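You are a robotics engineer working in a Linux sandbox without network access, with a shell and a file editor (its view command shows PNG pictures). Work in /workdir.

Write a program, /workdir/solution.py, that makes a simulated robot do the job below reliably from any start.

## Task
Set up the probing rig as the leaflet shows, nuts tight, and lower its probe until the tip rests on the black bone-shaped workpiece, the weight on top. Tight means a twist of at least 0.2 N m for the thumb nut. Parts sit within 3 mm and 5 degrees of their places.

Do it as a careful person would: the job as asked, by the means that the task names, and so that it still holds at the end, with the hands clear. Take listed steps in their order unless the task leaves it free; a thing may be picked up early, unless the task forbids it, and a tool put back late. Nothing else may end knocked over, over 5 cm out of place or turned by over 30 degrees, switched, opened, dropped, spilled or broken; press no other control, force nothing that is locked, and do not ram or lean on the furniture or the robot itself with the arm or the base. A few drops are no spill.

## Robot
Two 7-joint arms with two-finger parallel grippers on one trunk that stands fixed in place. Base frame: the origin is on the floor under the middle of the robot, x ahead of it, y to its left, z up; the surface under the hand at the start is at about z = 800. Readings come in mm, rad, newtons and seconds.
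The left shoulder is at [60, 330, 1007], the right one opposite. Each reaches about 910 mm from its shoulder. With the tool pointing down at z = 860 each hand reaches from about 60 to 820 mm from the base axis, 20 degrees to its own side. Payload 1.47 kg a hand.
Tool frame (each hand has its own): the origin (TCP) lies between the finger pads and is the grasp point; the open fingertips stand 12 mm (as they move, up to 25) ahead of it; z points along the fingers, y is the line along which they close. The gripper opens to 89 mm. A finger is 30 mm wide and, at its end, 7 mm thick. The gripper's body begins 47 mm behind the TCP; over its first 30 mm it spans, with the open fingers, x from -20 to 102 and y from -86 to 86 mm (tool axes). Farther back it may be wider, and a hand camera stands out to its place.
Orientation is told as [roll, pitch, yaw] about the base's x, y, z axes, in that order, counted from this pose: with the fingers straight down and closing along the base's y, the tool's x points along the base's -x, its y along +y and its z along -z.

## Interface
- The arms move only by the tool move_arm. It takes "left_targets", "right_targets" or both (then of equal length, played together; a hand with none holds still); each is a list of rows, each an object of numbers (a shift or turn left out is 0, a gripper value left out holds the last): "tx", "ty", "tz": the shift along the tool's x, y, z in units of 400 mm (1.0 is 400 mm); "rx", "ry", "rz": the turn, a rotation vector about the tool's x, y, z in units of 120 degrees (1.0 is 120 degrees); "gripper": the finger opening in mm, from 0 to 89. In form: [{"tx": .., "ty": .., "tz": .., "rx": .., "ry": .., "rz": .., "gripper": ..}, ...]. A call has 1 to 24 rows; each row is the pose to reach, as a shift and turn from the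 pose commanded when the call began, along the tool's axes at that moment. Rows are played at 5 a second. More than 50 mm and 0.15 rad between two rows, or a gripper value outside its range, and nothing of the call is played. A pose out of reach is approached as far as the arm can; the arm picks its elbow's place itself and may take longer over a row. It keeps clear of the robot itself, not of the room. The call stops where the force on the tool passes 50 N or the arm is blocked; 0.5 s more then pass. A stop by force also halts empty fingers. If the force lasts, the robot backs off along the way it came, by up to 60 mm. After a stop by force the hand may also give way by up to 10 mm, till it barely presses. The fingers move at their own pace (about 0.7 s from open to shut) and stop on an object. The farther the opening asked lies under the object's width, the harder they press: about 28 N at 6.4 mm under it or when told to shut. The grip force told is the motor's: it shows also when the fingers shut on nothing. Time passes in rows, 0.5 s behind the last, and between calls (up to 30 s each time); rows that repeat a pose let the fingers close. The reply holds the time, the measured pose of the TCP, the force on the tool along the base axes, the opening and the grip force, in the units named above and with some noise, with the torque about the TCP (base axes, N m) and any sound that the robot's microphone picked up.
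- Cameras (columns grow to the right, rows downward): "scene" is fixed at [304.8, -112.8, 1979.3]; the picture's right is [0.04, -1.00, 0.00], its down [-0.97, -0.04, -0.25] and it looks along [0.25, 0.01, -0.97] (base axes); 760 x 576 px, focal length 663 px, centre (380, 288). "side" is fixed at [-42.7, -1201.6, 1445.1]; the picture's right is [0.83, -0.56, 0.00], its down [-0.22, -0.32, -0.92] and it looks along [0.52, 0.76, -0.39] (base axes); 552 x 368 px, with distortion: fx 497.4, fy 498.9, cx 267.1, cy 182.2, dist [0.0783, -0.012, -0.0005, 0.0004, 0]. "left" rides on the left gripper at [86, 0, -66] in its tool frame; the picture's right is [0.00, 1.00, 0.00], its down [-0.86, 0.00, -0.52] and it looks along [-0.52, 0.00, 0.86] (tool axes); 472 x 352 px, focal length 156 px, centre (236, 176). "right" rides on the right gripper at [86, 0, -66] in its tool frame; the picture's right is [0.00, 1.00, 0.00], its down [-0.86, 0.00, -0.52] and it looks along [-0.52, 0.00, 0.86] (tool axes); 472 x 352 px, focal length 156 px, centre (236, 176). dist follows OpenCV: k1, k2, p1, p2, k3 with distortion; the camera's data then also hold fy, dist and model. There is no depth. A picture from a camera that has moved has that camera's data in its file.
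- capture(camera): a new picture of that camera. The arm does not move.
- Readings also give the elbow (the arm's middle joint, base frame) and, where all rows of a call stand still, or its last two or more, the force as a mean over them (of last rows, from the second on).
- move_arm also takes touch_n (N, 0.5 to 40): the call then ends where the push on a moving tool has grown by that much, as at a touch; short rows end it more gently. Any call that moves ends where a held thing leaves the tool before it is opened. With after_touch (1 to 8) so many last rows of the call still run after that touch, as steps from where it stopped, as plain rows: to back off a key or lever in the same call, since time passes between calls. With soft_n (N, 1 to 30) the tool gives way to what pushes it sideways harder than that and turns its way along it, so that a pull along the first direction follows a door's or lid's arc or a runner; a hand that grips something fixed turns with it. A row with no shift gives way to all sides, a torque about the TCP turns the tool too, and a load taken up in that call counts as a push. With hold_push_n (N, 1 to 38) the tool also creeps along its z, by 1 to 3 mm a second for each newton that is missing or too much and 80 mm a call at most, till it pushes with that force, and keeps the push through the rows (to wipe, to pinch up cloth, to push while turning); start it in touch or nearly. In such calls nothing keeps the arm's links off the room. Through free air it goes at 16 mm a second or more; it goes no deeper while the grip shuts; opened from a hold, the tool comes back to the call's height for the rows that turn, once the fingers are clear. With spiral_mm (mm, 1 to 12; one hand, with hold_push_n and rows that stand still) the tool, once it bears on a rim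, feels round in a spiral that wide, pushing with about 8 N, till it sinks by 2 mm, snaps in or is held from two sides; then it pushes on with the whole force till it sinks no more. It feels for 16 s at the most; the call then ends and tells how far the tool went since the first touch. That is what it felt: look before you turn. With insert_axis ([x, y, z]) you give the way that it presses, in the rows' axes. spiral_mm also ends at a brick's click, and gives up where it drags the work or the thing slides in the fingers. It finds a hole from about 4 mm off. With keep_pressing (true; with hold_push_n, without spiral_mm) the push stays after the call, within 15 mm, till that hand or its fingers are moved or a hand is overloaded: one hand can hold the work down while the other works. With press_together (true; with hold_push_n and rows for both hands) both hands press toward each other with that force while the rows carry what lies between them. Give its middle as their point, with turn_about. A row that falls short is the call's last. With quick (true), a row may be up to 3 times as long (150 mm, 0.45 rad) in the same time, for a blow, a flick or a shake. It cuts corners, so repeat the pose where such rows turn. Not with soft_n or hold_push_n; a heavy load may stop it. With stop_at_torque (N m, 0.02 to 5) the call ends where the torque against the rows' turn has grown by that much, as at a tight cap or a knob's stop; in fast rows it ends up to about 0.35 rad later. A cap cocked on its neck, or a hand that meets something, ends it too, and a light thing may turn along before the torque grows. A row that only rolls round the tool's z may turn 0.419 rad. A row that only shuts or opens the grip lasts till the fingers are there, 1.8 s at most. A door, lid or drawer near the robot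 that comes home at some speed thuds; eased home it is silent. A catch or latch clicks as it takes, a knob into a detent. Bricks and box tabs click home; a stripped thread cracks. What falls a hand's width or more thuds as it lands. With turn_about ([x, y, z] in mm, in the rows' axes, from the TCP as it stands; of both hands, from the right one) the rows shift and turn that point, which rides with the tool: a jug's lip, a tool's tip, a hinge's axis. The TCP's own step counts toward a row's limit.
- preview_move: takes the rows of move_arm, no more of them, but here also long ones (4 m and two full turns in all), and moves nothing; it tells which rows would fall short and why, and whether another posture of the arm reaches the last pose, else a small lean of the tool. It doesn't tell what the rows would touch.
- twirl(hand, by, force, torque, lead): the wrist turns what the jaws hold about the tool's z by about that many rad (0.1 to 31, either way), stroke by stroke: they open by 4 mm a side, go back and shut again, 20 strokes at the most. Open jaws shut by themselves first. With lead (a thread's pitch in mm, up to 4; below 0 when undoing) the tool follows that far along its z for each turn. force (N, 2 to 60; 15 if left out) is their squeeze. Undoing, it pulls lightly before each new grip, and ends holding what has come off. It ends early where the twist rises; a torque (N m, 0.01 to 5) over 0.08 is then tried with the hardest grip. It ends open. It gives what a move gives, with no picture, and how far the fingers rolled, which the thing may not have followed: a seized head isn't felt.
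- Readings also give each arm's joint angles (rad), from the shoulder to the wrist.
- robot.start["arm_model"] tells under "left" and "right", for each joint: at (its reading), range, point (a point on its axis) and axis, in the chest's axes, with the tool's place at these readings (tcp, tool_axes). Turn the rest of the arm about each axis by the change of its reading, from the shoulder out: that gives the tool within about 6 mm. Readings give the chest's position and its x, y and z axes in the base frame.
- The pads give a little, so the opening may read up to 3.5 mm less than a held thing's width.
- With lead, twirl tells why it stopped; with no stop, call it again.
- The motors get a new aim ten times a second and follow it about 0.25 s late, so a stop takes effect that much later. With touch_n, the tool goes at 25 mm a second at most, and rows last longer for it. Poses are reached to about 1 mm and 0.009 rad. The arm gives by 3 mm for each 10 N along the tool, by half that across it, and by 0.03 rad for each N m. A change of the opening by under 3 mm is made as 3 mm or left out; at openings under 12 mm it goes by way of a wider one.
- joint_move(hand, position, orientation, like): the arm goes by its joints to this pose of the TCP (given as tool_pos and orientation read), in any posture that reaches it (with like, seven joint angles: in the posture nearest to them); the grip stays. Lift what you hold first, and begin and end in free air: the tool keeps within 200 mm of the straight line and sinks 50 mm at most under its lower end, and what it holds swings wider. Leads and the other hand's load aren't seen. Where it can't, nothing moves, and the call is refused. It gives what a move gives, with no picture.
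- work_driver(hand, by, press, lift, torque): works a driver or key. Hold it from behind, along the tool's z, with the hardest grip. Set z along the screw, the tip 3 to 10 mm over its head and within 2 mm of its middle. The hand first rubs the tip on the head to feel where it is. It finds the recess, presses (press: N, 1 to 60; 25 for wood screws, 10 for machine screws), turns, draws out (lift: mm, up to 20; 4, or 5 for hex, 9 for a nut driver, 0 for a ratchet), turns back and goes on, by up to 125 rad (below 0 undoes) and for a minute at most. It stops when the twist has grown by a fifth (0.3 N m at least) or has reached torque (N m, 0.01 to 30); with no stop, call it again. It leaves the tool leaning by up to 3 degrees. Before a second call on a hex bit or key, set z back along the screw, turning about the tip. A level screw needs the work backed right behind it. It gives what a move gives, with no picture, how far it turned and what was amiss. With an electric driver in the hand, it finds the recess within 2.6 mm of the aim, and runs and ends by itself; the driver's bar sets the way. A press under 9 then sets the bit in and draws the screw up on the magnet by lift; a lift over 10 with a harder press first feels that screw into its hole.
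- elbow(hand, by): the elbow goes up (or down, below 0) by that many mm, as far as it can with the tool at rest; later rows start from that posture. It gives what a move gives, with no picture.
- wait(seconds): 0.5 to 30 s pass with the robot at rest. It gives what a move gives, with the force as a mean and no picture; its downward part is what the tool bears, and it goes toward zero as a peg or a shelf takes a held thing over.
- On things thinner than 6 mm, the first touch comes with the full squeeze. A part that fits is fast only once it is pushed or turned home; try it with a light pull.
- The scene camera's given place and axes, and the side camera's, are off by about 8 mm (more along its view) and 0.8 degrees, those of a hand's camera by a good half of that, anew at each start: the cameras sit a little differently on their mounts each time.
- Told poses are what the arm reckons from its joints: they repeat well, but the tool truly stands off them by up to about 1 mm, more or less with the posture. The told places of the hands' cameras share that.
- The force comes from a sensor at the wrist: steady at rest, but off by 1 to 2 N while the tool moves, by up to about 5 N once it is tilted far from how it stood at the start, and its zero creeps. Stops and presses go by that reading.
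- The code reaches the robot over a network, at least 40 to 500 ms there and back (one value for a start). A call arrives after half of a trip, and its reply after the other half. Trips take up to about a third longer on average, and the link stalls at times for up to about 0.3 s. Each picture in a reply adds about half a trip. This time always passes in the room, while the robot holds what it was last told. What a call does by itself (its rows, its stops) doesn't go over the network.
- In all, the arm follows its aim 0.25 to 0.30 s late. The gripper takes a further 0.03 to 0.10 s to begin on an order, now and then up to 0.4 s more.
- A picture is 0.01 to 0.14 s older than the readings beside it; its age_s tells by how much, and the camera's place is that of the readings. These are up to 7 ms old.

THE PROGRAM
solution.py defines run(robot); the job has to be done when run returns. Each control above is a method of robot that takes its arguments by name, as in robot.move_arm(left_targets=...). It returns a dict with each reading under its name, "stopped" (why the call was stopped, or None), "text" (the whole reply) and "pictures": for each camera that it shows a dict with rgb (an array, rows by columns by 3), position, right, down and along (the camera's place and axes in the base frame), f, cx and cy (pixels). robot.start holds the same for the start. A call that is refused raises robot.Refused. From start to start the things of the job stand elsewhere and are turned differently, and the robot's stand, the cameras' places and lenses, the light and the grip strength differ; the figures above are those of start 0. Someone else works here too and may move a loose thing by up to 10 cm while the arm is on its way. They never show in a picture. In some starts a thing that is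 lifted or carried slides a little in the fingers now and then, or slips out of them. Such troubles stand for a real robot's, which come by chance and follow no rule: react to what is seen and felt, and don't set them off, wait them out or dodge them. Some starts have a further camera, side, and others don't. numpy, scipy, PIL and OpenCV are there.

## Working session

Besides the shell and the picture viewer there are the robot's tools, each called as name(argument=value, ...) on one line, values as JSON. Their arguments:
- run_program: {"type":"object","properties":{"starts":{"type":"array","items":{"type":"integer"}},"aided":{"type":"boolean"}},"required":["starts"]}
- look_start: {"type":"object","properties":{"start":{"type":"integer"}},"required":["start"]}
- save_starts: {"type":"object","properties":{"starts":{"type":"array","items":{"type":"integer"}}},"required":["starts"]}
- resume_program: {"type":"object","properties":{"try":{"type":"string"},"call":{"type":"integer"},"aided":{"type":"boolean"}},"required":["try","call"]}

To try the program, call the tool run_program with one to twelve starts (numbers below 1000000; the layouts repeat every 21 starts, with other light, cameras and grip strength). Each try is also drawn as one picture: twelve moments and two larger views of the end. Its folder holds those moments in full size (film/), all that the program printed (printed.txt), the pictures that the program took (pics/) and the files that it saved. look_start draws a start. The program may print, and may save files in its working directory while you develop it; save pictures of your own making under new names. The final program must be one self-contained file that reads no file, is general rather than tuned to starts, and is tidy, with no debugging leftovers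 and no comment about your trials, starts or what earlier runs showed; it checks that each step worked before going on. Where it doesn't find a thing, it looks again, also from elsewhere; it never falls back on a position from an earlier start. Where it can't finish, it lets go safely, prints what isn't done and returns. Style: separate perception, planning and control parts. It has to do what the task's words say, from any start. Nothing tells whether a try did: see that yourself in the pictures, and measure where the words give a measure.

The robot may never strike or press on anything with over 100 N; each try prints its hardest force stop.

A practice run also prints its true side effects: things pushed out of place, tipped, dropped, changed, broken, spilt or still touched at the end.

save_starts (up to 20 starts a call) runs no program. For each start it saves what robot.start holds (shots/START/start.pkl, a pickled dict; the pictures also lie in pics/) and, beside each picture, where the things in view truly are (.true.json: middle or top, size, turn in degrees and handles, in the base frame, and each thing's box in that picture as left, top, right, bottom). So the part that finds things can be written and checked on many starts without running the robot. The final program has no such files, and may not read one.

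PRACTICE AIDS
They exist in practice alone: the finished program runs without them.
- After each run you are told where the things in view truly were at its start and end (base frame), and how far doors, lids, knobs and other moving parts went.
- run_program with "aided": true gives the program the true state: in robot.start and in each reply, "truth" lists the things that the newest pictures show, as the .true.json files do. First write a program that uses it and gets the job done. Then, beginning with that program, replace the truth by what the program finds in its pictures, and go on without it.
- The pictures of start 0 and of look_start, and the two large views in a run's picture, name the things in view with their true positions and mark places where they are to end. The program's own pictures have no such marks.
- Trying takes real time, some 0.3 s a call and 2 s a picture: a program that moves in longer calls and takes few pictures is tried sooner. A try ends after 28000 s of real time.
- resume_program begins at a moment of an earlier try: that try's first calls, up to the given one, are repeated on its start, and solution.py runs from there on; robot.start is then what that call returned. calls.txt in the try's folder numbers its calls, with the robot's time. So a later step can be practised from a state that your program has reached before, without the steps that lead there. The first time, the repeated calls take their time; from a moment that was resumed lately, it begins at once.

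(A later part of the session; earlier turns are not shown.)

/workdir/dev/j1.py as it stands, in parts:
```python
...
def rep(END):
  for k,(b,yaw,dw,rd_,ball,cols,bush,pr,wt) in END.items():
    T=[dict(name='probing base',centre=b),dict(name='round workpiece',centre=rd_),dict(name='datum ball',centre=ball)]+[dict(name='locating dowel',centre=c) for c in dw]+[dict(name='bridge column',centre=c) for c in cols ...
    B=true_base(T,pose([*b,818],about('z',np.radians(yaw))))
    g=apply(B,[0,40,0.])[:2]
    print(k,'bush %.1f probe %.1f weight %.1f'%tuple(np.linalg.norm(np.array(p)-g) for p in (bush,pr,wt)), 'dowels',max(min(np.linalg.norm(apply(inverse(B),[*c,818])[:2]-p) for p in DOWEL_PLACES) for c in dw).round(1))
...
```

run_program(starts=[232,233,234,235,236,237,238,239,240,241,272])

```text
start 232: the program ran to its end; ended at 2137 s after 1255 calls; force stops 0; side effects: none; picture: runs/054_start232/film.png
truly, at the start (base frame, mm): probing base middle [560.0, 65.0, 858.0], turned -90.0 degrees; locating dowel middle [490.0, 475.0, 827.0], turned -90.0 degrees; locating dowel middle [473.0, 367.0, 827.0], turned 26.0 degrees; locating dowel middle [521.0, 502.0, 827.0], turned -16.0 degrees; locating dowel middle [566.0, 339.0, 827.0], turned -117.0 degrees; locating dowel middle [434.0, 301.0, 806.0], turned 90.0 degrees; bone-shaped workpiece middle [668.0, 462.0, 819.0], turned -121.0 degrees; bowed workpiece middle [628.0, 285.0, 819.0], turned -90.0 degrees; round workpiece middle [561.0, 428.0, 819.0], turned 163.0 degrees; datum ball middle [484.0, 519.0, 828.0], turned 108.0 degrees; bridge column middle [403.0, -319.0, 811.0], turned 92.0 degrees; bridge column middle [588.0, -366.0, 842.0], turned -37.0 degrees; probe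 bridge middle [635.0, -235.0, 822.0], turned -90.0 degrees; guide bush middle [576.0, -130.0, 818.0], turned -98.0 degrees; plunger probe middle [516.0, -120.0, 830.0], turned 154.0 degrees; probe weight middle [525.0, -388.0, 811.0], turned 47.0 degrees
truly, at the end (base frame, mm): probing base middle [560.0, 65.0, 858.0], turned -90.0 degrees; locating dowel middle [508.0, 157.0, 827.0], turned -133.0 degrees; locating dowel middle [515.0, 33.0, 827.0], turned 106.0 degrees; locating dowel middle [600.0, 25.0, 827.0], turned 78.0 degrees; locating dowel middle [600.0, 105.0, 827.0], turned -177.0 degrees; locating dowel middle [508.0, 97.0, 827.0], turned 12.0 degrees; bone-shaped workpiece middle [600.0, 69.0, 831.0], turned -90.0 degrees; bowed workpiece middle [516.0, 127.0, 831.0], turned -90.0 degrees; round workpiece middle [516.0, 33.0, 831.0], turned 89.0 degrees; datum ball middle [515.0, -33.0, 835.0], turned 33.0 degrees; bridge column middle [600.0, -34.0, 854.0], turned -161.0 degrees; bridge column middle [600.0, 166.0, 854.0], turned 15.0 degrees; probe bridge middle [600.0, 66.0, 896.0], turned -90.0 degrees; guide bush middle [600.0, 65.0, 903.0], turned 3.0 degrees; plunger probe middle [600.0, 65.0, 917.0], turned 68.0 degrees; probe weight middle [600.0, 63.0, 981.0], turned 126.0 degrees
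Trying again: the dowel slipped
The rig is set up.

start 233: the program ran to its end; ended at 2719 s after 1351 calls; force stops 0; side effects: none; picture: runs/054_start233/film.png
truly, at the start (base frame, mm): probing base middle [595.0, -60.0, 858.0], turned -14.0 degrees; locating dowel middle [732.0, 211.0, 827.0], turned -163.0 degrees; locating dowel middle [732.0, 277.0, 827.0], turned -46.0 degrees; locating dowel middle [568.0, 245.0, 827.0], turned -73.0 degrees; locating dowel middle [541.0, 301.0, 821.0], turned -41.0 degrees; locating dowel middle [682.0, 285.0, 827.0], turned -65.0 degrees; bone-shaped workpiece middle [670.0, 394.0, 819.0], turned -180.0 degrees; bowed workpiece middle [723.0, 122.0, 819.0], turned 142.0 degrees; round workpiece middle [615.0, 187.0, 819.0], turned -3.0 degrees; datum ball middle [631.0, 320.0, 834.0], turned 77.0 degrees; bridge column middle [658.0, -286.0, 842.0], turned 51.0 degrees; bridge column middle [572.0, -376.0, 842.0], turned -156.0 degrees; probe bridge middle [735.0, -335.0, 822.0], turned -90.0 degrees; guide bush middle [569.0, -286.0, 818.0], turned 159.0 degrees; plunger probe middle [616.0, -215.0, 827.0], turned -103.0 degrees; probe weight middle [564.0, -468.0, 813.0], turned -22.0 degrees
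truly, at the end (base frame, mm): probing base middle [573.0, -71.0, 858.0], turned -19.0 degrees; locating dowel middle [589.0, -124.0, 827.0], turned 163.0 degrees; locating dowel middle [469.0, -91.0, 827.0], turned -97.0 degrees; locating dowel middle [624.0, -46.0, 827.0], turned 133.0 degrees; locating dowel middle [548.0, -20.0, 827.0], turned -76.0 degrees; locating dowel middle [526.0, -110.0, 827.0], turned -114.0 degrees; bone-shaped workpiece middle [582.0, -31.0, 831.0], turned -18.0 degrees; bowed workpiece middle [501.0, -94.0, 831.0], turned -19.0 degrees; round workpiece middle [590.0, -124.0, 831.0], turned 6.0 degrees; datum ball middle [652.0, -145.0, 835.0], turned 58.0 degrees; bridge column middle [681.0, -65.0, 854.0], turned 66.0 degrees; bridge column middle [491.0, -1.0, 854.0], turned -125.0 degrees; probe bridge middle [586.0, -33.0, 896.0], turned -19.0 degrees; guide bush middle [585.0, -33.0, 904.0], turned -15.0 degrees; plunger probe middle [585.0, -33.0, 917.0], turned 19.0 degrees; probe weight middle [584.0, -34.0, 981.0], turned 26.0 degrees
The rig is set up.

start 234: the program ran to its end; ended at 2088 s after 1138 calls; force stops 0; side effects: none; picture: runs/054_start234/film.png
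truly, at the start (base frame, mm): probing base middle [549.0, 13.0, 858.0], turned 7.0 degrees; locating dowel middle [707.0, 318.0, 827.0], turned -42.0 degrees; locating dowel middle [674.0, 318.0, 827.0], turned -72.0 degrees; locating dowel middle [563.0, 365.0, 827.0], turned -73.0 degrees; locating dowel middle [645.0, 379.0, 827.0], turned 11.0 degrees; locating dowel middle [576.0, 317.0, 827.0], turned -88.0 degrees; bone-shaped workpiece middle [642.0, 465.0, 818.0], turned -168.0 degrees; bowed workpiece middle [631.0, 216.0, 819.0], turned 67.0 degrees; round workpiece middle [713.0, 368.0, 819.0], turned -92.0 degrees; datum ball middle [717.0, 193.0, 834.0], turned 51.0 degrees; bridge column middle [545.0, -219.0, 842.0], turned 25.0 degrees; bridge column middle [714.0, -131.0, 836.0], turned -25.0 degrees; probe bridge middle [685.0, -285.0, 822.0], turned -90.0 degrees; guide bush middle [625.0, -374.0, 818.0], turned -93.0 degrees; plunger probe middle [609.0, -216.0, 879.0], turned -90.0 degrees; probe weight middle [498.0, -410.0, 812.0], turned 114.0 degrees
truly, at the end (base frame, mm): probing base middle [549.0, 13.0, 858.0], turned 7.0 degrees; locating dowel middle [587.0, -28.0, 827.0], turned -72.0 degrees; locating dowel middle [584.0, 58.0, 827.0], turned 137.0 degrees; locating dowel middle [465.0, -51.0, 827.0], turned -119.0 degrees; locating dowel middle [504.0, 48.0, 827.0], turned -21.0 degrees; locating dowel middle [524.0, -43.0, 827.0], turned -128.0 degrees; bone-shaped workpiece middle [540.0, 53.0, 831.0], turned 7.0 degrees; bowed workpiece middle [494.0, -40.0, 831.0], turned 6.0 degrees; round workpiece middle [587.0, -28.0, 831.0], turned -121.0 degrees; datum ball middle [652.0, -20.0, 835.0], turned -22.0 degrees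; bridge column middle [643.0, 65.0, 854.0], turned 41.0 degrees; bridge column middle [445.0, 40.0, 854.0], turned 6.0 degrees; probe bridge middle [544.0, 52.0, 896.0], turned -173.0 degrees; guide bush middle [545.0, 52.0, 904.0], turned -59.0 degrees; plunger probe middle [545.0, 52.0, 917.0], turned -141.0 degrees; probe weight middle [547.0, 51.0, 981.0], turned 98.0 degrees
The rig is set up.

start 235: the program ran to its end; ended at 3162 s after 1619 calls; force stops 0; side effects: none; picture: runs/054_start235/film.png
truly, at the start (base frame, mm): probing base middle [483.0, 132.0, 858.0], turned -9.0 degrees; locating dowel middle [457.0, 488.0, 827.0], turned 34.0 degrees; locating dowel middle [671.0, 318.0, 821.0], turned 107.0 degrees; locating dowel middle [444.0, 368.0, 821.0], turned 17.0 degrees; locating dowel middle [433.0, 267.0, 806.0], turned 109.0 degrees; locating dowel middle [540.0, 491.0, 827.0], turned 79.0 degrees; bone-shaped workpiece middle [650.0, 517.0, 819.0], turned 93.0 degrees; bowed workpiece middle [546.0, 307.0, 819.0], turned 91.0 degrees; round workpiece middle [544.0, 394.0, 819.0], turned 174.0 degrees; datum ball middle [443.0, 530.0, 828.0], turned 8.0 degrees; bridge column middle [539.0, -251.0, 817.0], turned -144.0 degrees; bridge column middle [541.0, -369.0, 811.0], turned -5.0 degrees; probe bridge middle [635.0, -185.0, 822.0], turned -90.0 degrees; guide bush middle [578.0, -33.0, 813.0], turned 101.0 degrees; plunger probe middle [533.0, -173.0, 824.0], turned -35.0 degrees; probe weight middle [464.0, -303.0, 813.0], turned -114.0 degrees
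truly, at the end (base frame, mm): probing base middle [483.0, 132.0, 858.0], turned -9.0 degrees; locating dowel middle [529.0, 166.0, 827.0], turned -147.0 degrees; locating dowel middle [443.0, 86.0, 827.0], turned 47.0 degrees; locating dowel middle [449.0, 178.0, 827.0], turned 1.0 degrees; locating dowel middle [508.0, 83.0, 827.0], turned 124.0 degrees; locating dowel middle [384.0, 95.0, 827.0], turned 26.0 degrees; bone-shaped workpiece middle [485.0, 172.0, 831.0], turned -9.0 degrees; bowed workpiece middle [415.0, 98.0, 831.0], turned -9.0 degrees; round workpiece middle [508.0, 83.0, 831.0], turned 85.0 degrees; datum ball middle [572.0, 73.0, 835.0], turned -108.0 degrees; bridge column middle [588.0, 157.0, 854.0], turned 125.0 degrees; bridge column middle [390.0, 188.0, 854.0], turned -175.0 degrees; probe bridge middle [489.0, 173.0, 896.0], turned 171.0 degrees; guide bush middle [488.0, 173.0, 904.0], turned 142.0 degrees; plunger probe middle [488.0, 172.0, 917.0], turned -44.0 degrees; probe weight middle [487.0, 172.0, 981.0], turned -70.0 degrees
Trying again: the datum ball slipped
Trying again: the column is not where it was
Trying again: the column is not where it was
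Trying again: the column is not where it was
Trying again: the column slipped
Trying again: the thumb nut slipped
Trying again: the probe slipped
The rig is set up.

start 236: the program ran to its end; ended at 2107 s after 1256 calls; force stops 0; side effects: none; picture: runs/054_start236/film.png
truly, at the start (base frame, mm): probing base middle [536.0, 73.0, 858.0], turned -90.0 degrees; locating dowel middle [463.0, 298.0, 827.0], turned -1.0 degrees; locating dowel middle [458.0, 330.0, 827.0], turned 27.0 degrees; locating dowel middle [516.0, 207.0, 818.0], turned 137.0 degrees; locating dowel middle [444.0, 452.0, 821.0], turned -81.0 degrees; locating dowel middle [515.0, 331.0, 827.0], turned 141.0 degrees; bone-shaped workpiece middle [630.0, 429.0, 819.0], turned -90.0 degrees; bowed workpiece middle [637.0, 278.0, 819.0], turned 110.0 degrees; round workpiece middle [567.0, 432.0, 819.0], turned 70.0 degrees; datum ball middle [476.0, 561.0, 811.0], turned -176.0 degrees; bridge column middle [422.0, -160.0, 811.0], turned -90.0 degrees; bridge column middle [536.0, -313.0, 842.0], turned 77.0 degrees; probe bridge middle [641.0, -280.0, 822.0], turned 81.0 degrees; guide bush middle [445.0, -297.0, 813.0], turned -179.0 degrees; plunger probe middle [549.0, -259.0, 827.0], turned 73.0 degrees; probe weight middle [440.0, -373.0, 810.0], turned 58.0 degrees
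truly, at the end (base frame, mm): probing base middle [536.0, 73.0, 858.0], turned -90.0 degrees; locating dowel middle [576.0, 33.0, 827.0], turned 116.0 degrees; locating dowel middle [485.0, 105.0, 827.0], turned -3.0 degrees; locating dowel middle [491.0, 41.0, 827.0], turned -73.0 degrees; locating dowel middle [577.0, 113.0, 827.0], turned -156.0 degrees; locating dowel middle [485.0, 165.0, 827.0], turned 111.0 degrees; bone-shaped workpiece middle [577.0, 76.0, 831.0], turned -90.0 degrees; bowed workpiece middle [492.0, 135.0, 831.0], turned -90.0 degrees; round workpiece middle [491.0, 41.0, 831.0], turned 10.0 degrees; datum ball middle [491.0, -25.0, 835.0], turned 141.0 degrees; bridge column middle [576.0, -27.0, 854.0], turned -147.0 degrees; bridge column middle [576.0, 173.0, 854.0], turned 121.0 degrees; probe bridge middle [576.0, 73.0, 896.0], turned -91.0 degrees; guide bush middle [576.0, 73.0, 903.0], turned 106.0 degrees; plunger probe middle [575.0, 74.0, 917.0], turned 132.0 degrees; probe weight middle [575.0, 74.0, 981.0], turned 152.0 degrees
Trying again: the bridge slipped
Trying again: the weight slipped
The rig is set up.

start 237: the program ran to its end; ended at 2116 s after 1223 calls; force stops 0; side effects: none; picture: runs/054_start237/film.png
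truly, at the start (base frame, mm): probing base middle [660.0, -35.0, 858.0], turned -90.0 degrees; locating dowel middle [534.0, 186.0, 806.0], turned -96.0 degrees; locating dowel middle [641.0, 239.0, 827.0], turned 158.0 degrees; locating dowel middle [629.0, 274.0, 827.0], turned 46.0 degrees; locating dowel middle [775.0, 256.0, 821.0], turned -122.0 degrees; locating dowel middle [679.0, 217.0, 827.0], turned 35.0 degrees; bone-shaped workpiece middle [745.0, 353.0, 819.0], turned 151.0 degrees; bowed workpiece middle [728.0, 185.0, 819.0], turned -90.0 degrees; round workpiece middle [562.0, 135.0, 819.0], turned 115.0 degrees; datum ball middle [516.0, 384.0, 811.0], turned -87.0 degrees; bridge column middle [638.0, -356.0, 842.0], turned -128.0 degrees; bridge column middle [513.0, -394.0, 811.0], turned 90.0 degrees; probe bridge middle [735.0, -335.0, 822.0], turned -90.0 degrees; guide bush middle [684.0, -184.0, 813.0], turned -73.0 degrees; plunger probe middle [583.0, -298.0, 827.0], turned 138.0 degrees; probe weight middle [594.0, -485.0, 811.0], turned 10.0 degrees
truly, at the end (base frame, mm): probing base middle [652.0, -30.0, 858.0], turned -86.0 degrees; locating dowel middle [610.0, -66.0, 827.0], turned 142.0 degrees; locating dowel middle [593.0, 58.0, 827.0], turned 146.0 degrees; locating dowel middle [695.0, -67.0, 827.0], turned 50.0 degrees; locating dowel middle [598.0, -2.0, 827.0], turned -148.0 degrees; locating dowel middle [689.0, 12.0, 827.0], turned 85.0 degrees; bone-shaped workpiece middle [692.0, -23.0, 831.0], turned -86.0 degrees; bowed workpiece middle [603.0, 28.0, 831.0], turned -86.0 degrees; round workpiece middle [610.0, -66.0, 831.0], turned 104.0 degrees; datum ball middle [614.0, -131.0, 835.0], turned 110.0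 degrees; bridge column middle [684.0, 73.0, 854.0], turned -97.0 degrees; bridge column middle [699.0, -127.0, 854.0], turned 54.0 degrees; probe bridge middle [692.0, -27.0, 896.0], turned 94.0 degrees; guide bush middle [692.0, -28.0, 904.0], turned -28.0 degrees; plunger probe middle [692.0, -28.0, 917.0], turned 95.0 degrees; probe weight middle [693.0, -30.0, 981.0], turned 90.0 degrees
The rig is set up.

start 238: the program ran to its end; ended at 2201 s after 1224 calls; force stops 0; side effects: none; picture: runs/054_start238/film.png
truly, at the start (base frame, mm): probing base middle [624.0, 58.0, 858.0], turned 177.0 degrees; locating dowel middle [734.0, 328.0, 827.0], turned 58.0 degrees; locating dowel middle [664.0, 494.0, 827.0], turned -5.0 degrees; locating dowel middle [598.0, 464.0, 821.0], turned -150.0 degrees; locating dowel middle [670.0, 409.0, 827.0], turned 143.0 degrees; locating dowel middle [606.0, 304.0, 827.0], turned 37.0 degrees; bone-shaped workpiece middle [830.0, 476.0, 817.0], turned 60.0 degrees; bowed workpiece middle [778.0, 285.0, 819.0], turned -90.0 degrees; round workpiece middle [705.0, 270.0, 819.0], turned -90.0 degrees; datum ball middle [638.0, 183.0, 811.0], turned 11.0 degrees; bridge column middle [660.0, -181.0, 842.0], turned 91.0 degrees; bridge column middle [734.0, -321.0, 842.0], turned -96.0 degrees; probe bridge middle [792.0, -303.0, 822.0], turned -90.0 degrees; guide bush middle [697.0, -221.0, 819.0], turned -89.0 degrees; plunger probe middle [711.0, -68.0, 821.0], turned 71.0 degrees; probe weight middle [729.0, -389.0, 811.0], turned 105.0 degrees
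truly, at the end (base frame, mm): probing base middle [586.0, 78.0, 858.0], turned 177.0 degrees; locating dowel middle [556.0, 124.0, 827.0], turned 32.0 degrees; locating dowel middle [620.0, 128.0, 827.0], turned -33.0 degrees; locating dowel middle [680.0, 125.0, 827.0], turned -179.0 degrees; locating dowel middle [544.0, 39.0, 827.0], turned 114.0 degrees; locating dowel middle [624.0, 35.0, 827.0], turned -113.0 degrees; bone-shaped workpiece middle [588.0, 37.0, 831.0], turned 177.0 degrees; bowed workpiece middle [650.0, 119.0, 831.0], turned 177.0 degrees; round workpiece middle [556.0, 123.0, 831.0], turned -117.0 degrees; datum ball middle [490.0, 127.0, 835.0], turned -94.0 degrees; bridge column middle [684.0, 33.0, 854.0], turned 107.0 degrees; bridge column middle [484.0, 42.0, 854.0], turned -50.0 degrees; probe bridge middle [584.0, 38.0, 896.0], turned 177.0 degrees; guide bush middle [584.0, 38.0, 903.0], turned -33.0 degrees; plunger probe middle [585.0, 38.0, 917.0], turned 62.0 degrees; probe weight middle [586.0, 37.0, 981.0], turned -165.0 degrees
The rig is set up.

start 239: the program ran to its end; ended at 2727 s after 1488 calls; force stops 0; side effects: none; picture: runs/054_start239/film.png
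truly, at the start (base frame, mm): probing base middle [459.0, -83.0, 858.0], turned -157.0 degrees; locating dowel middle [503.0, 393.0, 821.0], turned -68.0 degrees; locating dowel middle [460.0, 284.0, 827.0], turned 141.0 degrees; locating dowel middle [686.0, 250.0, 806.0], turned 90.0 degrees; locating dowel middle [463.0, 54.0, 806.0], turned 163.0 degrees; locating dowel middle [581.0, 206.0, 827.0], turned -145.0 degrees; bone-shaped workpiece middle [621.0, 325.0, 819.0], turned -24.0 degrees; bowed workpiece middle [625.0, 120.0, 819.0], turned -73.0 degrees; round workpiece middle [555.0, 120.0, 819.0], turned -90.0 degrees; datum ball middle [540.0, 189.0, 834.0], turned 27.0 degrees; bridge column middle [651.0, -579.0, 811.0], turned -180.0 degrees; bridge column middle [576.0, -392.0, 842.0], turned 26.0 degrees; probe bridge middle [635.0, -385.0, 822.0], turned -90.0 degrees; guide bush middle [456.0, -403.0, 818.0], turned -21.0 degrees; plunger probe middle [467.0, -335.0, 827.0], turned 97.0 degrees; probe weight middle [468.0, -488.0, 813.0], turned 135.0 degrees
truly, at the end (base frame, mm): probing base middle [459.0, -83.0, 858.0], turned -157.0 degrees; locating dowel middle [511.0, -105.0, 827.0], turned 144.0 degrees; locating dowel middle [437.0, -136.0, 827.0], turned 176.0 degrees; locating dowel middle [469.0, -23.0, 827.0], turned 74.0 degrees; locating dowel middle [412.0, -54.0, 827.0], turned 35.0 degrees; locating dowel middle [524.0, 0.0, 827.0], turned -158.0 degrees; bone-shaped workpiece middle [478.0, -118.0, 831.0], turned -157.0 degrees; bowed workpiece middle [500.0, -18.0, 831.0], turned -156.0 degrees; round workpiece middle [413.0, -54.0, 831.0], turned -105.0 degrees; datum ball middle [352.0, -79.0, 835.0], turned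 11.0 degrees; bridge column middle [382.0, -159.0, 854.0], turned 77.0 degrees; bridge column middle [567.0, -81.0, 854.0], turned 58.0 degrees; probe bridge middle [475.0, -119.0, 896.0], turned -157.0 degrees; guide bush middle [474.0, -119.0, 904.0], turned -154.0 degrees; plunger probe middle [474.0, -119.0, 917.0], turned 110.0 degrees; probe weight middle [473.0, -119.0, 981.0], turned 180.0 degrees
Trying again: the dowel is not seen in its place
Trying again: the bone-shaped workpiece slipped
Trying again: the bridge slipped
Trying again: the thumb nut is not where it was
The rig is set up.

start 240: the program ran to its end; ended at 2261 s after 1323 calls; force stops 0; side effects: none; picture: runs/054_start240/film.png
truly, at the start (base frame, mm): probing base middle [660.0, 65.0, 858.0], turned -90.0 degrees; locating dowel middle [616.0, 332.0, 827.0], turned -100.0 degrees; locating dowel middle [644.0, 354.0, 827.0], turned -90.0 degrees; locating dowel middle [620.0, 519.0, 821.0], turned 16.0 degrees; locating dowel middle [772.0, 275.0, 821.0], turned 85.0 degrees; locating dowel middle [643.0, 474.0, 827.0], turned -123.0 degrees; bone-shaped workpiece middle [772.0, 456.0, 818.0], turned -92.0 degrees; bowed workpiece middle [728.0, 285.0, 819.0], turned -90.0 degrees; round workpiece middle [641.0, 229.0, 819.0], turned 13.0 degrees; datum ball middle [709.0, 518.0, 828.0], turned 90.0 degrees; bridge column middle [637.0, -235.0, 842.0], turned -2.0 degrees; bridge column middle [681.0, -329.0, 842.0], turned 40.0 degrees; probe bridge middle [731.0, -258.0, 822.0], turned 92.0 degrees; guide bush middle [630.0, -352.0, 818.0], turned -133.0 degrees; plunger probe middle [647.0, -117.0, 832.0], turned -139.0 degrees; probe weight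 middle [551.0, -384.0, 811.0], turned 152.0 degrees
truly, at the end (base frame, mm): probing base middle [639.0, 56.0, 858.0], turned -100.0 degrees; locating dowel middle [590.0, 33.0, 827.0], turned -112.0 degrees; locating dowel middle [671.0, 10.0, 827.0], turned 34.0 degrees; locating dowel middle [686.0, 88.0, 827.0], turned -69.0 degrees; locating dowel middle [604.0, 156.0, 827.0], turned 54.0 degrees; locating dowel middle [594.0, 97.0, 827.0], turned -165.0 degrees; bone-shaped workpiece middle [680.0, 53.0, 831.0], turned -100.0 degrees; bowed workpiece middle [607.0, 125.0, 831.0], turned -100.0 degrees; round workpiece middle [590.0, 33.0, 831.0], turned 91.0 degrees; datum ball middle [578.0, -32.0, 835.0], turned 34.0 degrees; bridge column middle [660.0, -49.0, 854.0], turned 12.0 degrees; bridge column middle [697.0, 148.0, 854.0], turned 80.0 degrees; probe bridge middle [678.0, 50.0, 896.0], turned 80.0 degrees; guide bush middle [678.0, 50.0, 903.0], turned 25.0 degrees; plunger probe middle [678.0, 50.0, 917.0], turned 50.0 degrees; probe weight middle [678.0, 50.0, 981.0], turned -56.0 degrees
Trying again: the datum ball slipped
Trying again: the thumb nut slipped
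Trying again: the probe is not where it was
The rig is set up.

start 241: the program ran to its end; ended at 1655 s after 1002 calls; force stops 0; side effects: none; picture: runs/054_start241/film.png
truly, at the start (base frame, mm): probing base middle [578.0, -23.0, 858.0], turned 180.0 degrees; locating dowel middle [724.0, 259.0, 821.0], turned -112.0 degrees; locating dowel middle [531.0, 403.0, 827.0], turned 3.0 degrees; locating dowel middle [508.0, 304.0, 827.0], turned -71.0 degrees; locating dowel middle [506.0, 131.0, 827.0], turned 155.0 degrees; locating dowel middle [484.0, 205.0, 806.0], turned -105.0 degrees; bone-shaped workpiece middle [617.0, 390.0, 819.0], turned -143.0 degrees; bowed workpiece middle [678.0, 185.0, 819.0], turned -90.0 degrees; round workpiece middle [582.0, 187.0, 819.0], turned 158.0 degrees; datum ball middle [597.0, 253.0, 834.0], turned 8.0 degrees; bridge column middle [493.0, -486.0, 836.0], turned 1.0 degrees; bridge column middle [446.0, -251.0, 811.0], turned -92.0 degrees; probe bridge middle [685.0, -335.0, 822.0], turned -90.0 degrees; guide bush middle [586.0, -209.0, 818.0], turned 29.0 degrees; plunger probe middle [598.0, -318.0, 827.0], turned 126.0 degrees; probe weight middle [511.0, -362.0, 813.0], turned -99.0 degrees
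truly, at the end (base frame, mm): probing base middle [578.0, -23.0, 858.0], turned 180.0 degrees; locating dowel middle [611.0, 29.0, 827.0], turned -140.0 degrees; locating dowel middle [671.0, 28.0, 827.0], turned -41.0 degrees; locating dowel middle [618.0, -63.0, 827.0], turned 139.0 degrees; locating dowel middle [538.0, -63.0, 827.0], turned 141.0 degrees; locating dowel middle [547.0, 22.0, 827.0], turned -33.0 degrees; bone-shaped workpiece middle [582.0, -64.0, 831.0], turned 180.0 degrees; bowed workpiece middle [641.0, 21.0, 831.0], turned -180.0 degrees; round workpiece middle [547.0, 21.0, 831.0], turned -172.0 degrees; datum ball middle [480.0, 22.0, 835.0], turned -22.0 degrees; bridge column middle [678.0, -63.0, 854.0], turned 46.0 degrees; bridge column middle [477.0, -62.0, 854.0], turned 89.0 degrees; probe bridge middle [578.0, -63.0, 896.0], turned 0.0 degrees; guide bush middle [578.0, -63.0, 903.0], turned -17.0 degrees; plunger probe middle [578.0, -63.0, 917.0], turned -3.0 degrees; probe weight middle [578.0, -63.0, 981.0], turned -69.0 degrees
The rig is set up.

start 272: the program ran to its end; ended at 4164 s after 2095 calls; force stops 0; side effects: none; picture: runs/054_start272/film.png
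truly, at the start (base frame, mm): probing base middle [670.0, 26.0, 858.0], turned -87.0 degrees; locating dowel middle [541.0, 187.0, 821.0], turned 78.0 degrees; locating dowel middle [564.0, 325.0, 827.0], turned 156.0 degrees; locating dowel middle [632.0, 189.0, 827.0], turned -174.0 degrees; locating dowel middle [681.0, 308.0, 827.0], turned -155.0 degrees; locating dowel middle [617.0, 477.0, 806.0], turned -1.0 degrees; bone-shaped workpiece middle [730.0, 379.0, 819.0], turned -90.0 degrees; bowed workpiece middle [738.0, 224.0, 819.0], turned 103.0 degrees; round workpiece middle [657.0, 401.0, 819.0], turned 157.0 degrees; datum ball middle [549.0, 281.0, 828.0], turned -65.0 degrees; bridge column middle [698.0, -308.0, 842.0], turned 142.0 degrees; bridge column middle [611.0, -414.0, 842.0], turned 127.0 degrees; probe bridge middle [769.0, -373.0, 815.0], turned 88.0 degrees; guide bush middle [647.0, -277.0, 818.0], turned -69.0 degrees; plunger probe middle [659.0, -216.0, 879.0], turned -90.0 degrees; probe weight middle [545.0, -379.0, 811.0], turned -180.0 degrees
truly, at the end (base frame, mm): probing base middle [657.0, 17.0, 858.0], turned -95.0 degrees; locating dowel middle [700.0, 53.0, 827.0], turned -50.0 degrees; locating dowel middle [608.0, 53.0, 827.0], turned 118.0 degrees; locating dowel middle [613.0, 113.0, 827.0], turned 148.0 degrees; locating dowel middle [693.0, -26.0, 827.0], turned 153.0 degrees; locating dowel middle [609.0, -11.0, 827.0], turned -102.0 degrees; bone-shaped workpiece middle [697.0, 18.0, 831.0], turned -95.0 degrees; bowed workpiece middle [618.0, 82.0, 831.0], turned -95.0 degrees; round workpiece middle [610.0, -11.0, 831.0], turned 91.0 degrees; datum ball middle [604.0, -76.0, 835.0], turned -102.0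 degrees; bridge column middle [687.0, -86.0, 854.0], turned 97.0 degrees; bridge column middle [705.0, 114.0, 854.0], turned 174.0 degrees; probe bridge middle [696.0, 14.0, 896.0], turned 85.0 degrees; guide bush middle [696.0, 14.0, 904.0], turned 62.0 degrees; plunger probe middle [697.0, 13.0, 917.0], turned 175.0 degrees; probe weight middle [697.0, 13.0, 981.0], turned -136.0 degrees
Trying again: the dowel slipped
Trying again: the hand met something on its way
Trying again: the fingers did not get hold of the dowel
Trying again: the fingers did not meet the dowel
Trying again: the fingers did not meet the bridge
Trying again: the fingers did not get hold of the bridge
Trying again: the fingers did not get hold of the dowel
Trying again: the base is not where it was
Trying again: the thumb nut slipped
Trying again: the thumb nut slipped
The rig is set up.
```

```bash
cd /workdir/dev && cat > k2.py <<'X'
from j1 import rep
END={
232:((560,65),-90,[(508,157),(515,33),(600,25),(600,105),(508,97)],(516,33),(515,-33),[(600,-34),(600,166)],(600,65),(600,65),(600,63)),
233:((573,-71),-19,[(589,-124),(469,-91),(624,-46),(548,-20),(526,-110)],(590,-124),(652,-145),[(681,-65),(491,-1)],(585,-33),(585,-33),(584,-34)),
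234:((549,13),7,[(587,-28),(584,58),(465,-51),(504,48),(524,-43)],(587,-28),(652,-20),[(643,65),(445,40)],(545,52),(545,52),(547,51)),
235:((483,132),-9,[(529,166),(443,86),(449,178),(508,83),(384,95)],(508,83),(572,73),[(588,157),(390,188)],(488,173),(488,172),(487,172)),
236:((536,73),-90,[(576,33),(485,105),(491,41),(577,113),(485,165)],(491,41),(491,-25),[(576,-27),(576,173)],(576,73),(575,74),(575,74)),
237:((652,-30),-86,[(610,-66),(593,58),(695,-67),(598,-2),(689,12)],(610,-66),(614,-131),[(684,73),(699,-127)],(692,-28),(692,-28),(693,-30)),
238:((586,78),177,[(556,124),(620,128),(680,125),(544,39),(624,35)],(556,123),(490,127),[(684,33),(484,42)],(584,38),(585,38),(586,37)),
239:((459,-83),-157,[(511,-105),(437,-136),(469,-23),(412,-54),(524,0)],(413,-54),(352,-79),[(382,-159),(567,-81)],(474,-119),(474,-119),(473,-119)),
240:((639,56),-100,[(590,33),(671,10),(686,88),(604,156),(594,97)],(590,33),(578,-32),[(660,-49),(697,148)],(678,50),(678,50),(678,50)),
241:((578,-23),180,[(611,29),(671,28),(618,-63),(538,-63),(547,22)],(547,21),(480,22),[(678,-63),(477,-62)],(578,-63),(578,-63),(578,-63)),
272:((657,17),-95,[(700,53),(608,53),(613,113),(693,-26),(609,-11)],(610,-11),(604,-76),[(687,-86),(705,114)],(696,14),(697,13),(697,13)),
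}
rep(END)
X
python3 k2.py; ls ../runs/054_start237/ ../runs/054_start237/film
```

```text
232 bush 0.1 probe 0.1 weight 2.1 dowels 0.2
233 bush 0.9 probe 0.9 weight 2.1 dowels 0.4
234 bush 1.0 probe 1.0 weight 3.2 dowels 0.8
235 bush 1.5 probe 1.0 weight 2.0 dowels 0.5
236 bush 0.4 probe 1.8 weight 1.8 dowels 0.6
237 bush 0.8 probe 0.8 weight 3.0 dowels 0.7
238 bush 0.5 probe 1.1 weight 2.1 dowels 0.7
239 bush 1.2 probe 1.2 weight 1.8 dowels 0.7
240 bush 1.1 probe 1.1 weight 1.1 dowels 0.7
241 bush 0.1 probe 0.1 weight 0.1 dowels 0.5
272 bush 0.8 probe 0.7 weight 0.7 dowels 0.5
../runs/054_start237/:
calls.txt
film
film.png
pics
printed.txt
solution.py

../runs/054_start237/film:
00_0s.png
01_38s.png
02_86s.png
03_192s.png
04_336s.png
05_516s.png
06_752s.png
07_900s.png
08_1108s.png
09_1436s.png
10_1770s.png
11_2116s.png
```

View /workdir/runs/054_start237/film.png

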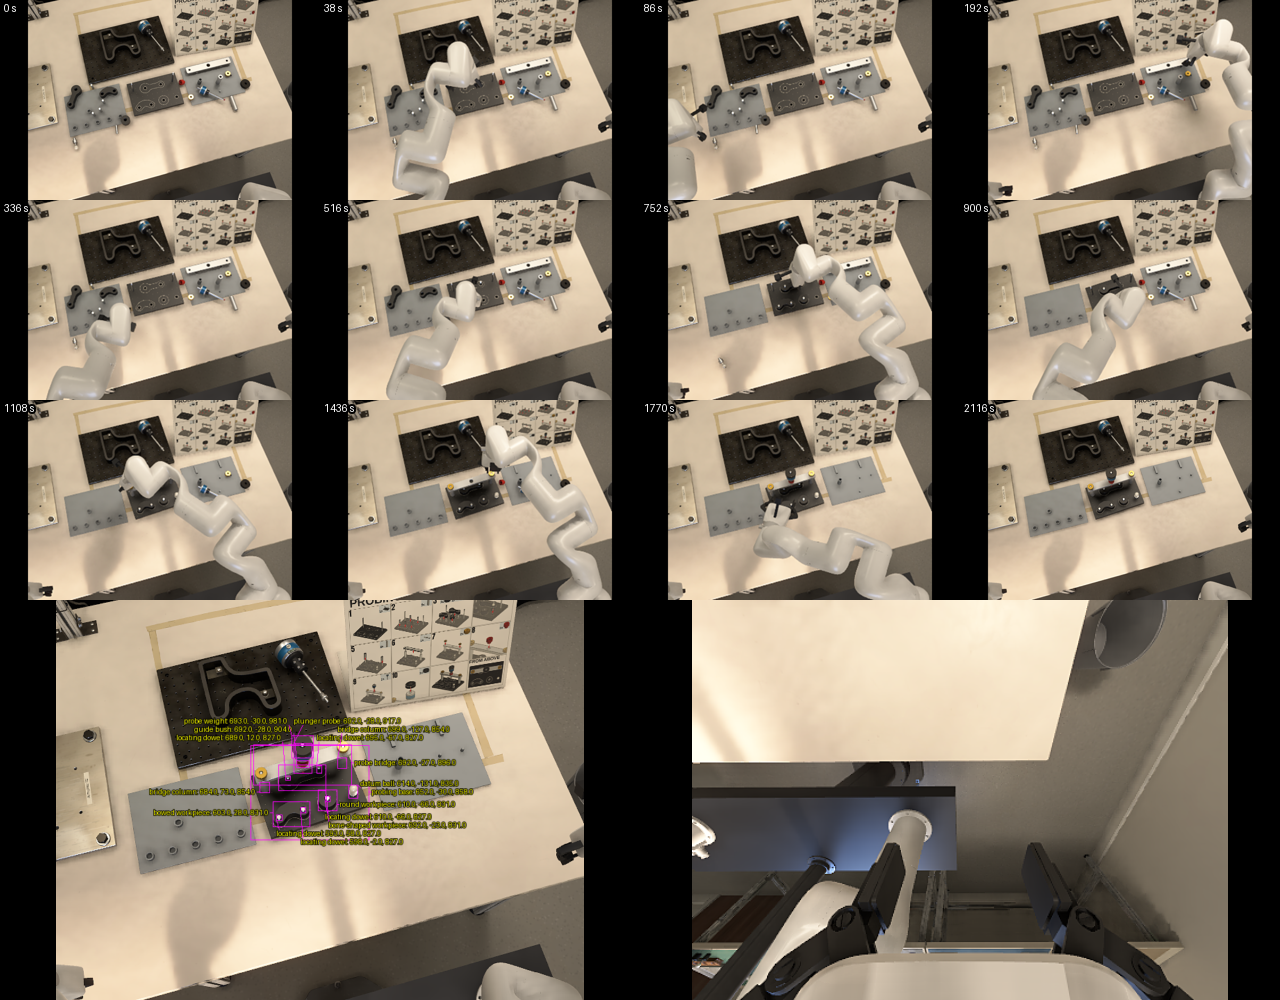

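```bash
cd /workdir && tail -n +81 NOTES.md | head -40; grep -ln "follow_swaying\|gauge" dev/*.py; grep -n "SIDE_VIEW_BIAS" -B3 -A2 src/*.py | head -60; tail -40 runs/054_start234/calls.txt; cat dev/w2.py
```

```text
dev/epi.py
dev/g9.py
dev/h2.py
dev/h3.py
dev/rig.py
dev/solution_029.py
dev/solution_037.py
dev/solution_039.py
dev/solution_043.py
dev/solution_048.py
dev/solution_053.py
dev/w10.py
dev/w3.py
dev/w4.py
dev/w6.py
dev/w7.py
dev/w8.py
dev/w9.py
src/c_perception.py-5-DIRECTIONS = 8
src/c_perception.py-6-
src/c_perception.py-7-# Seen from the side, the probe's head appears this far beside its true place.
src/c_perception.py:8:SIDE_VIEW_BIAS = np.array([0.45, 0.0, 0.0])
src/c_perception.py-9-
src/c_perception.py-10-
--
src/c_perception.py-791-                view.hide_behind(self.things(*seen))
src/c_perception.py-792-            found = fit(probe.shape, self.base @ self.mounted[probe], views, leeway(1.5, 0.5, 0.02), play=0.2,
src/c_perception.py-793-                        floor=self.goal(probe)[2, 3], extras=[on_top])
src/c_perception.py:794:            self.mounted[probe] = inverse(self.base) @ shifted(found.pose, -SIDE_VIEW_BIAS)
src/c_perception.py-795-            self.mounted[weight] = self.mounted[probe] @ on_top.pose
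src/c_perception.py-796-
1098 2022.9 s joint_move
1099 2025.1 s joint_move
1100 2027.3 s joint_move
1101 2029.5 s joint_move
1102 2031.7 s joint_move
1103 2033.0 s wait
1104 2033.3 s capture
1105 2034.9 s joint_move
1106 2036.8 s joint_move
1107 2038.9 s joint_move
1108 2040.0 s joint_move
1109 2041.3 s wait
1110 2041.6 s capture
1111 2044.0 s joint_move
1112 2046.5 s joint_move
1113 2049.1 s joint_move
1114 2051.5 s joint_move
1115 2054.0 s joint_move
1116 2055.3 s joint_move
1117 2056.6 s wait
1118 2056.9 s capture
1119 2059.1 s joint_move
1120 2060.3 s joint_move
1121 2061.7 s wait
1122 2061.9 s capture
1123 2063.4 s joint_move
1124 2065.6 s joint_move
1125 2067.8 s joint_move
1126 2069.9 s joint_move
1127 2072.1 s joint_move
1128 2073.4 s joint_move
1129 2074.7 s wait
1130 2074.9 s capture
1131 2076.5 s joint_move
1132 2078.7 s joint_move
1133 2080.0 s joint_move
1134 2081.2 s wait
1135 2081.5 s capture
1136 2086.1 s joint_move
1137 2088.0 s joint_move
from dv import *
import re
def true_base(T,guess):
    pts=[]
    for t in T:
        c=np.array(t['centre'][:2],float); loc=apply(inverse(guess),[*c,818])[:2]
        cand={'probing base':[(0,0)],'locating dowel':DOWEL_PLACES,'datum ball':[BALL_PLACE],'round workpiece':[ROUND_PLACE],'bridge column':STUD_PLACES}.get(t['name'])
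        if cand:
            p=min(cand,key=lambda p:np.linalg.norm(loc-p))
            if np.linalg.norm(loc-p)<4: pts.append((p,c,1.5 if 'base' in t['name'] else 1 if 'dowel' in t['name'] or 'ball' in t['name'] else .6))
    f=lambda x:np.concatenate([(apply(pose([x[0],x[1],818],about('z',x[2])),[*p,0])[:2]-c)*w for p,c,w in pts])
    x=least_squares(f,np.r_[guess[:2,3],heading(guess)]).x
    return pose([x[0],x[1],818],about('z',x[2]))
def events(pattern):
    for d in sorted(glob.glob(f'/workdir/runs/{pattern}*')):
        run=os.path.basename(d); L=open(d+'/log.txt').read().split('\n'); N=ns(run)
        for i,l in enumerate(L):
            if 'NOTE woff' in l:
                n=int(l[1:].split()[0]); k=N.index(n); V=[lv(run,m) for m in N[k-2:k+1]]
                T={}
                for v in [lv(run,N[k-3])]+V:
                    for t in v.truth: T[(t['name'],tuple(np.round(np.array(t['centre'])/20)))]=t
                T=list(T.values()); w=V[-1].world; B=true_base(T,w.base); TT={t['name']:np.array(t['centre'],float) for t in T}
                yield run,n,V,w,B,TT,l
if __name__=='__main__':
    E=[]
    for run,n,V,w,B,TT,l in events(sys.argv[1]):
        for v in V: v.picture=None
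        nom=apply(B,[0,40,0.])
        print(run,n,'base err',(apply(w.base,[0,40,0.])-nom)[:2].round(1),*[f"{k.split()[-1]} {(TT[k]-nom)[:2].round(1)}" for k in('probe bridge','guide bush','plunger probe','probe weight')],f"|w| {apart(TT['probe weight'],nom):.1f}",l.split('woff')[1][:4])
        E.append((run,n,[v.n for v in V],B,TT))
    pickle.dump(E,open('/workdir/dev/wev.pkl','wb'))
```

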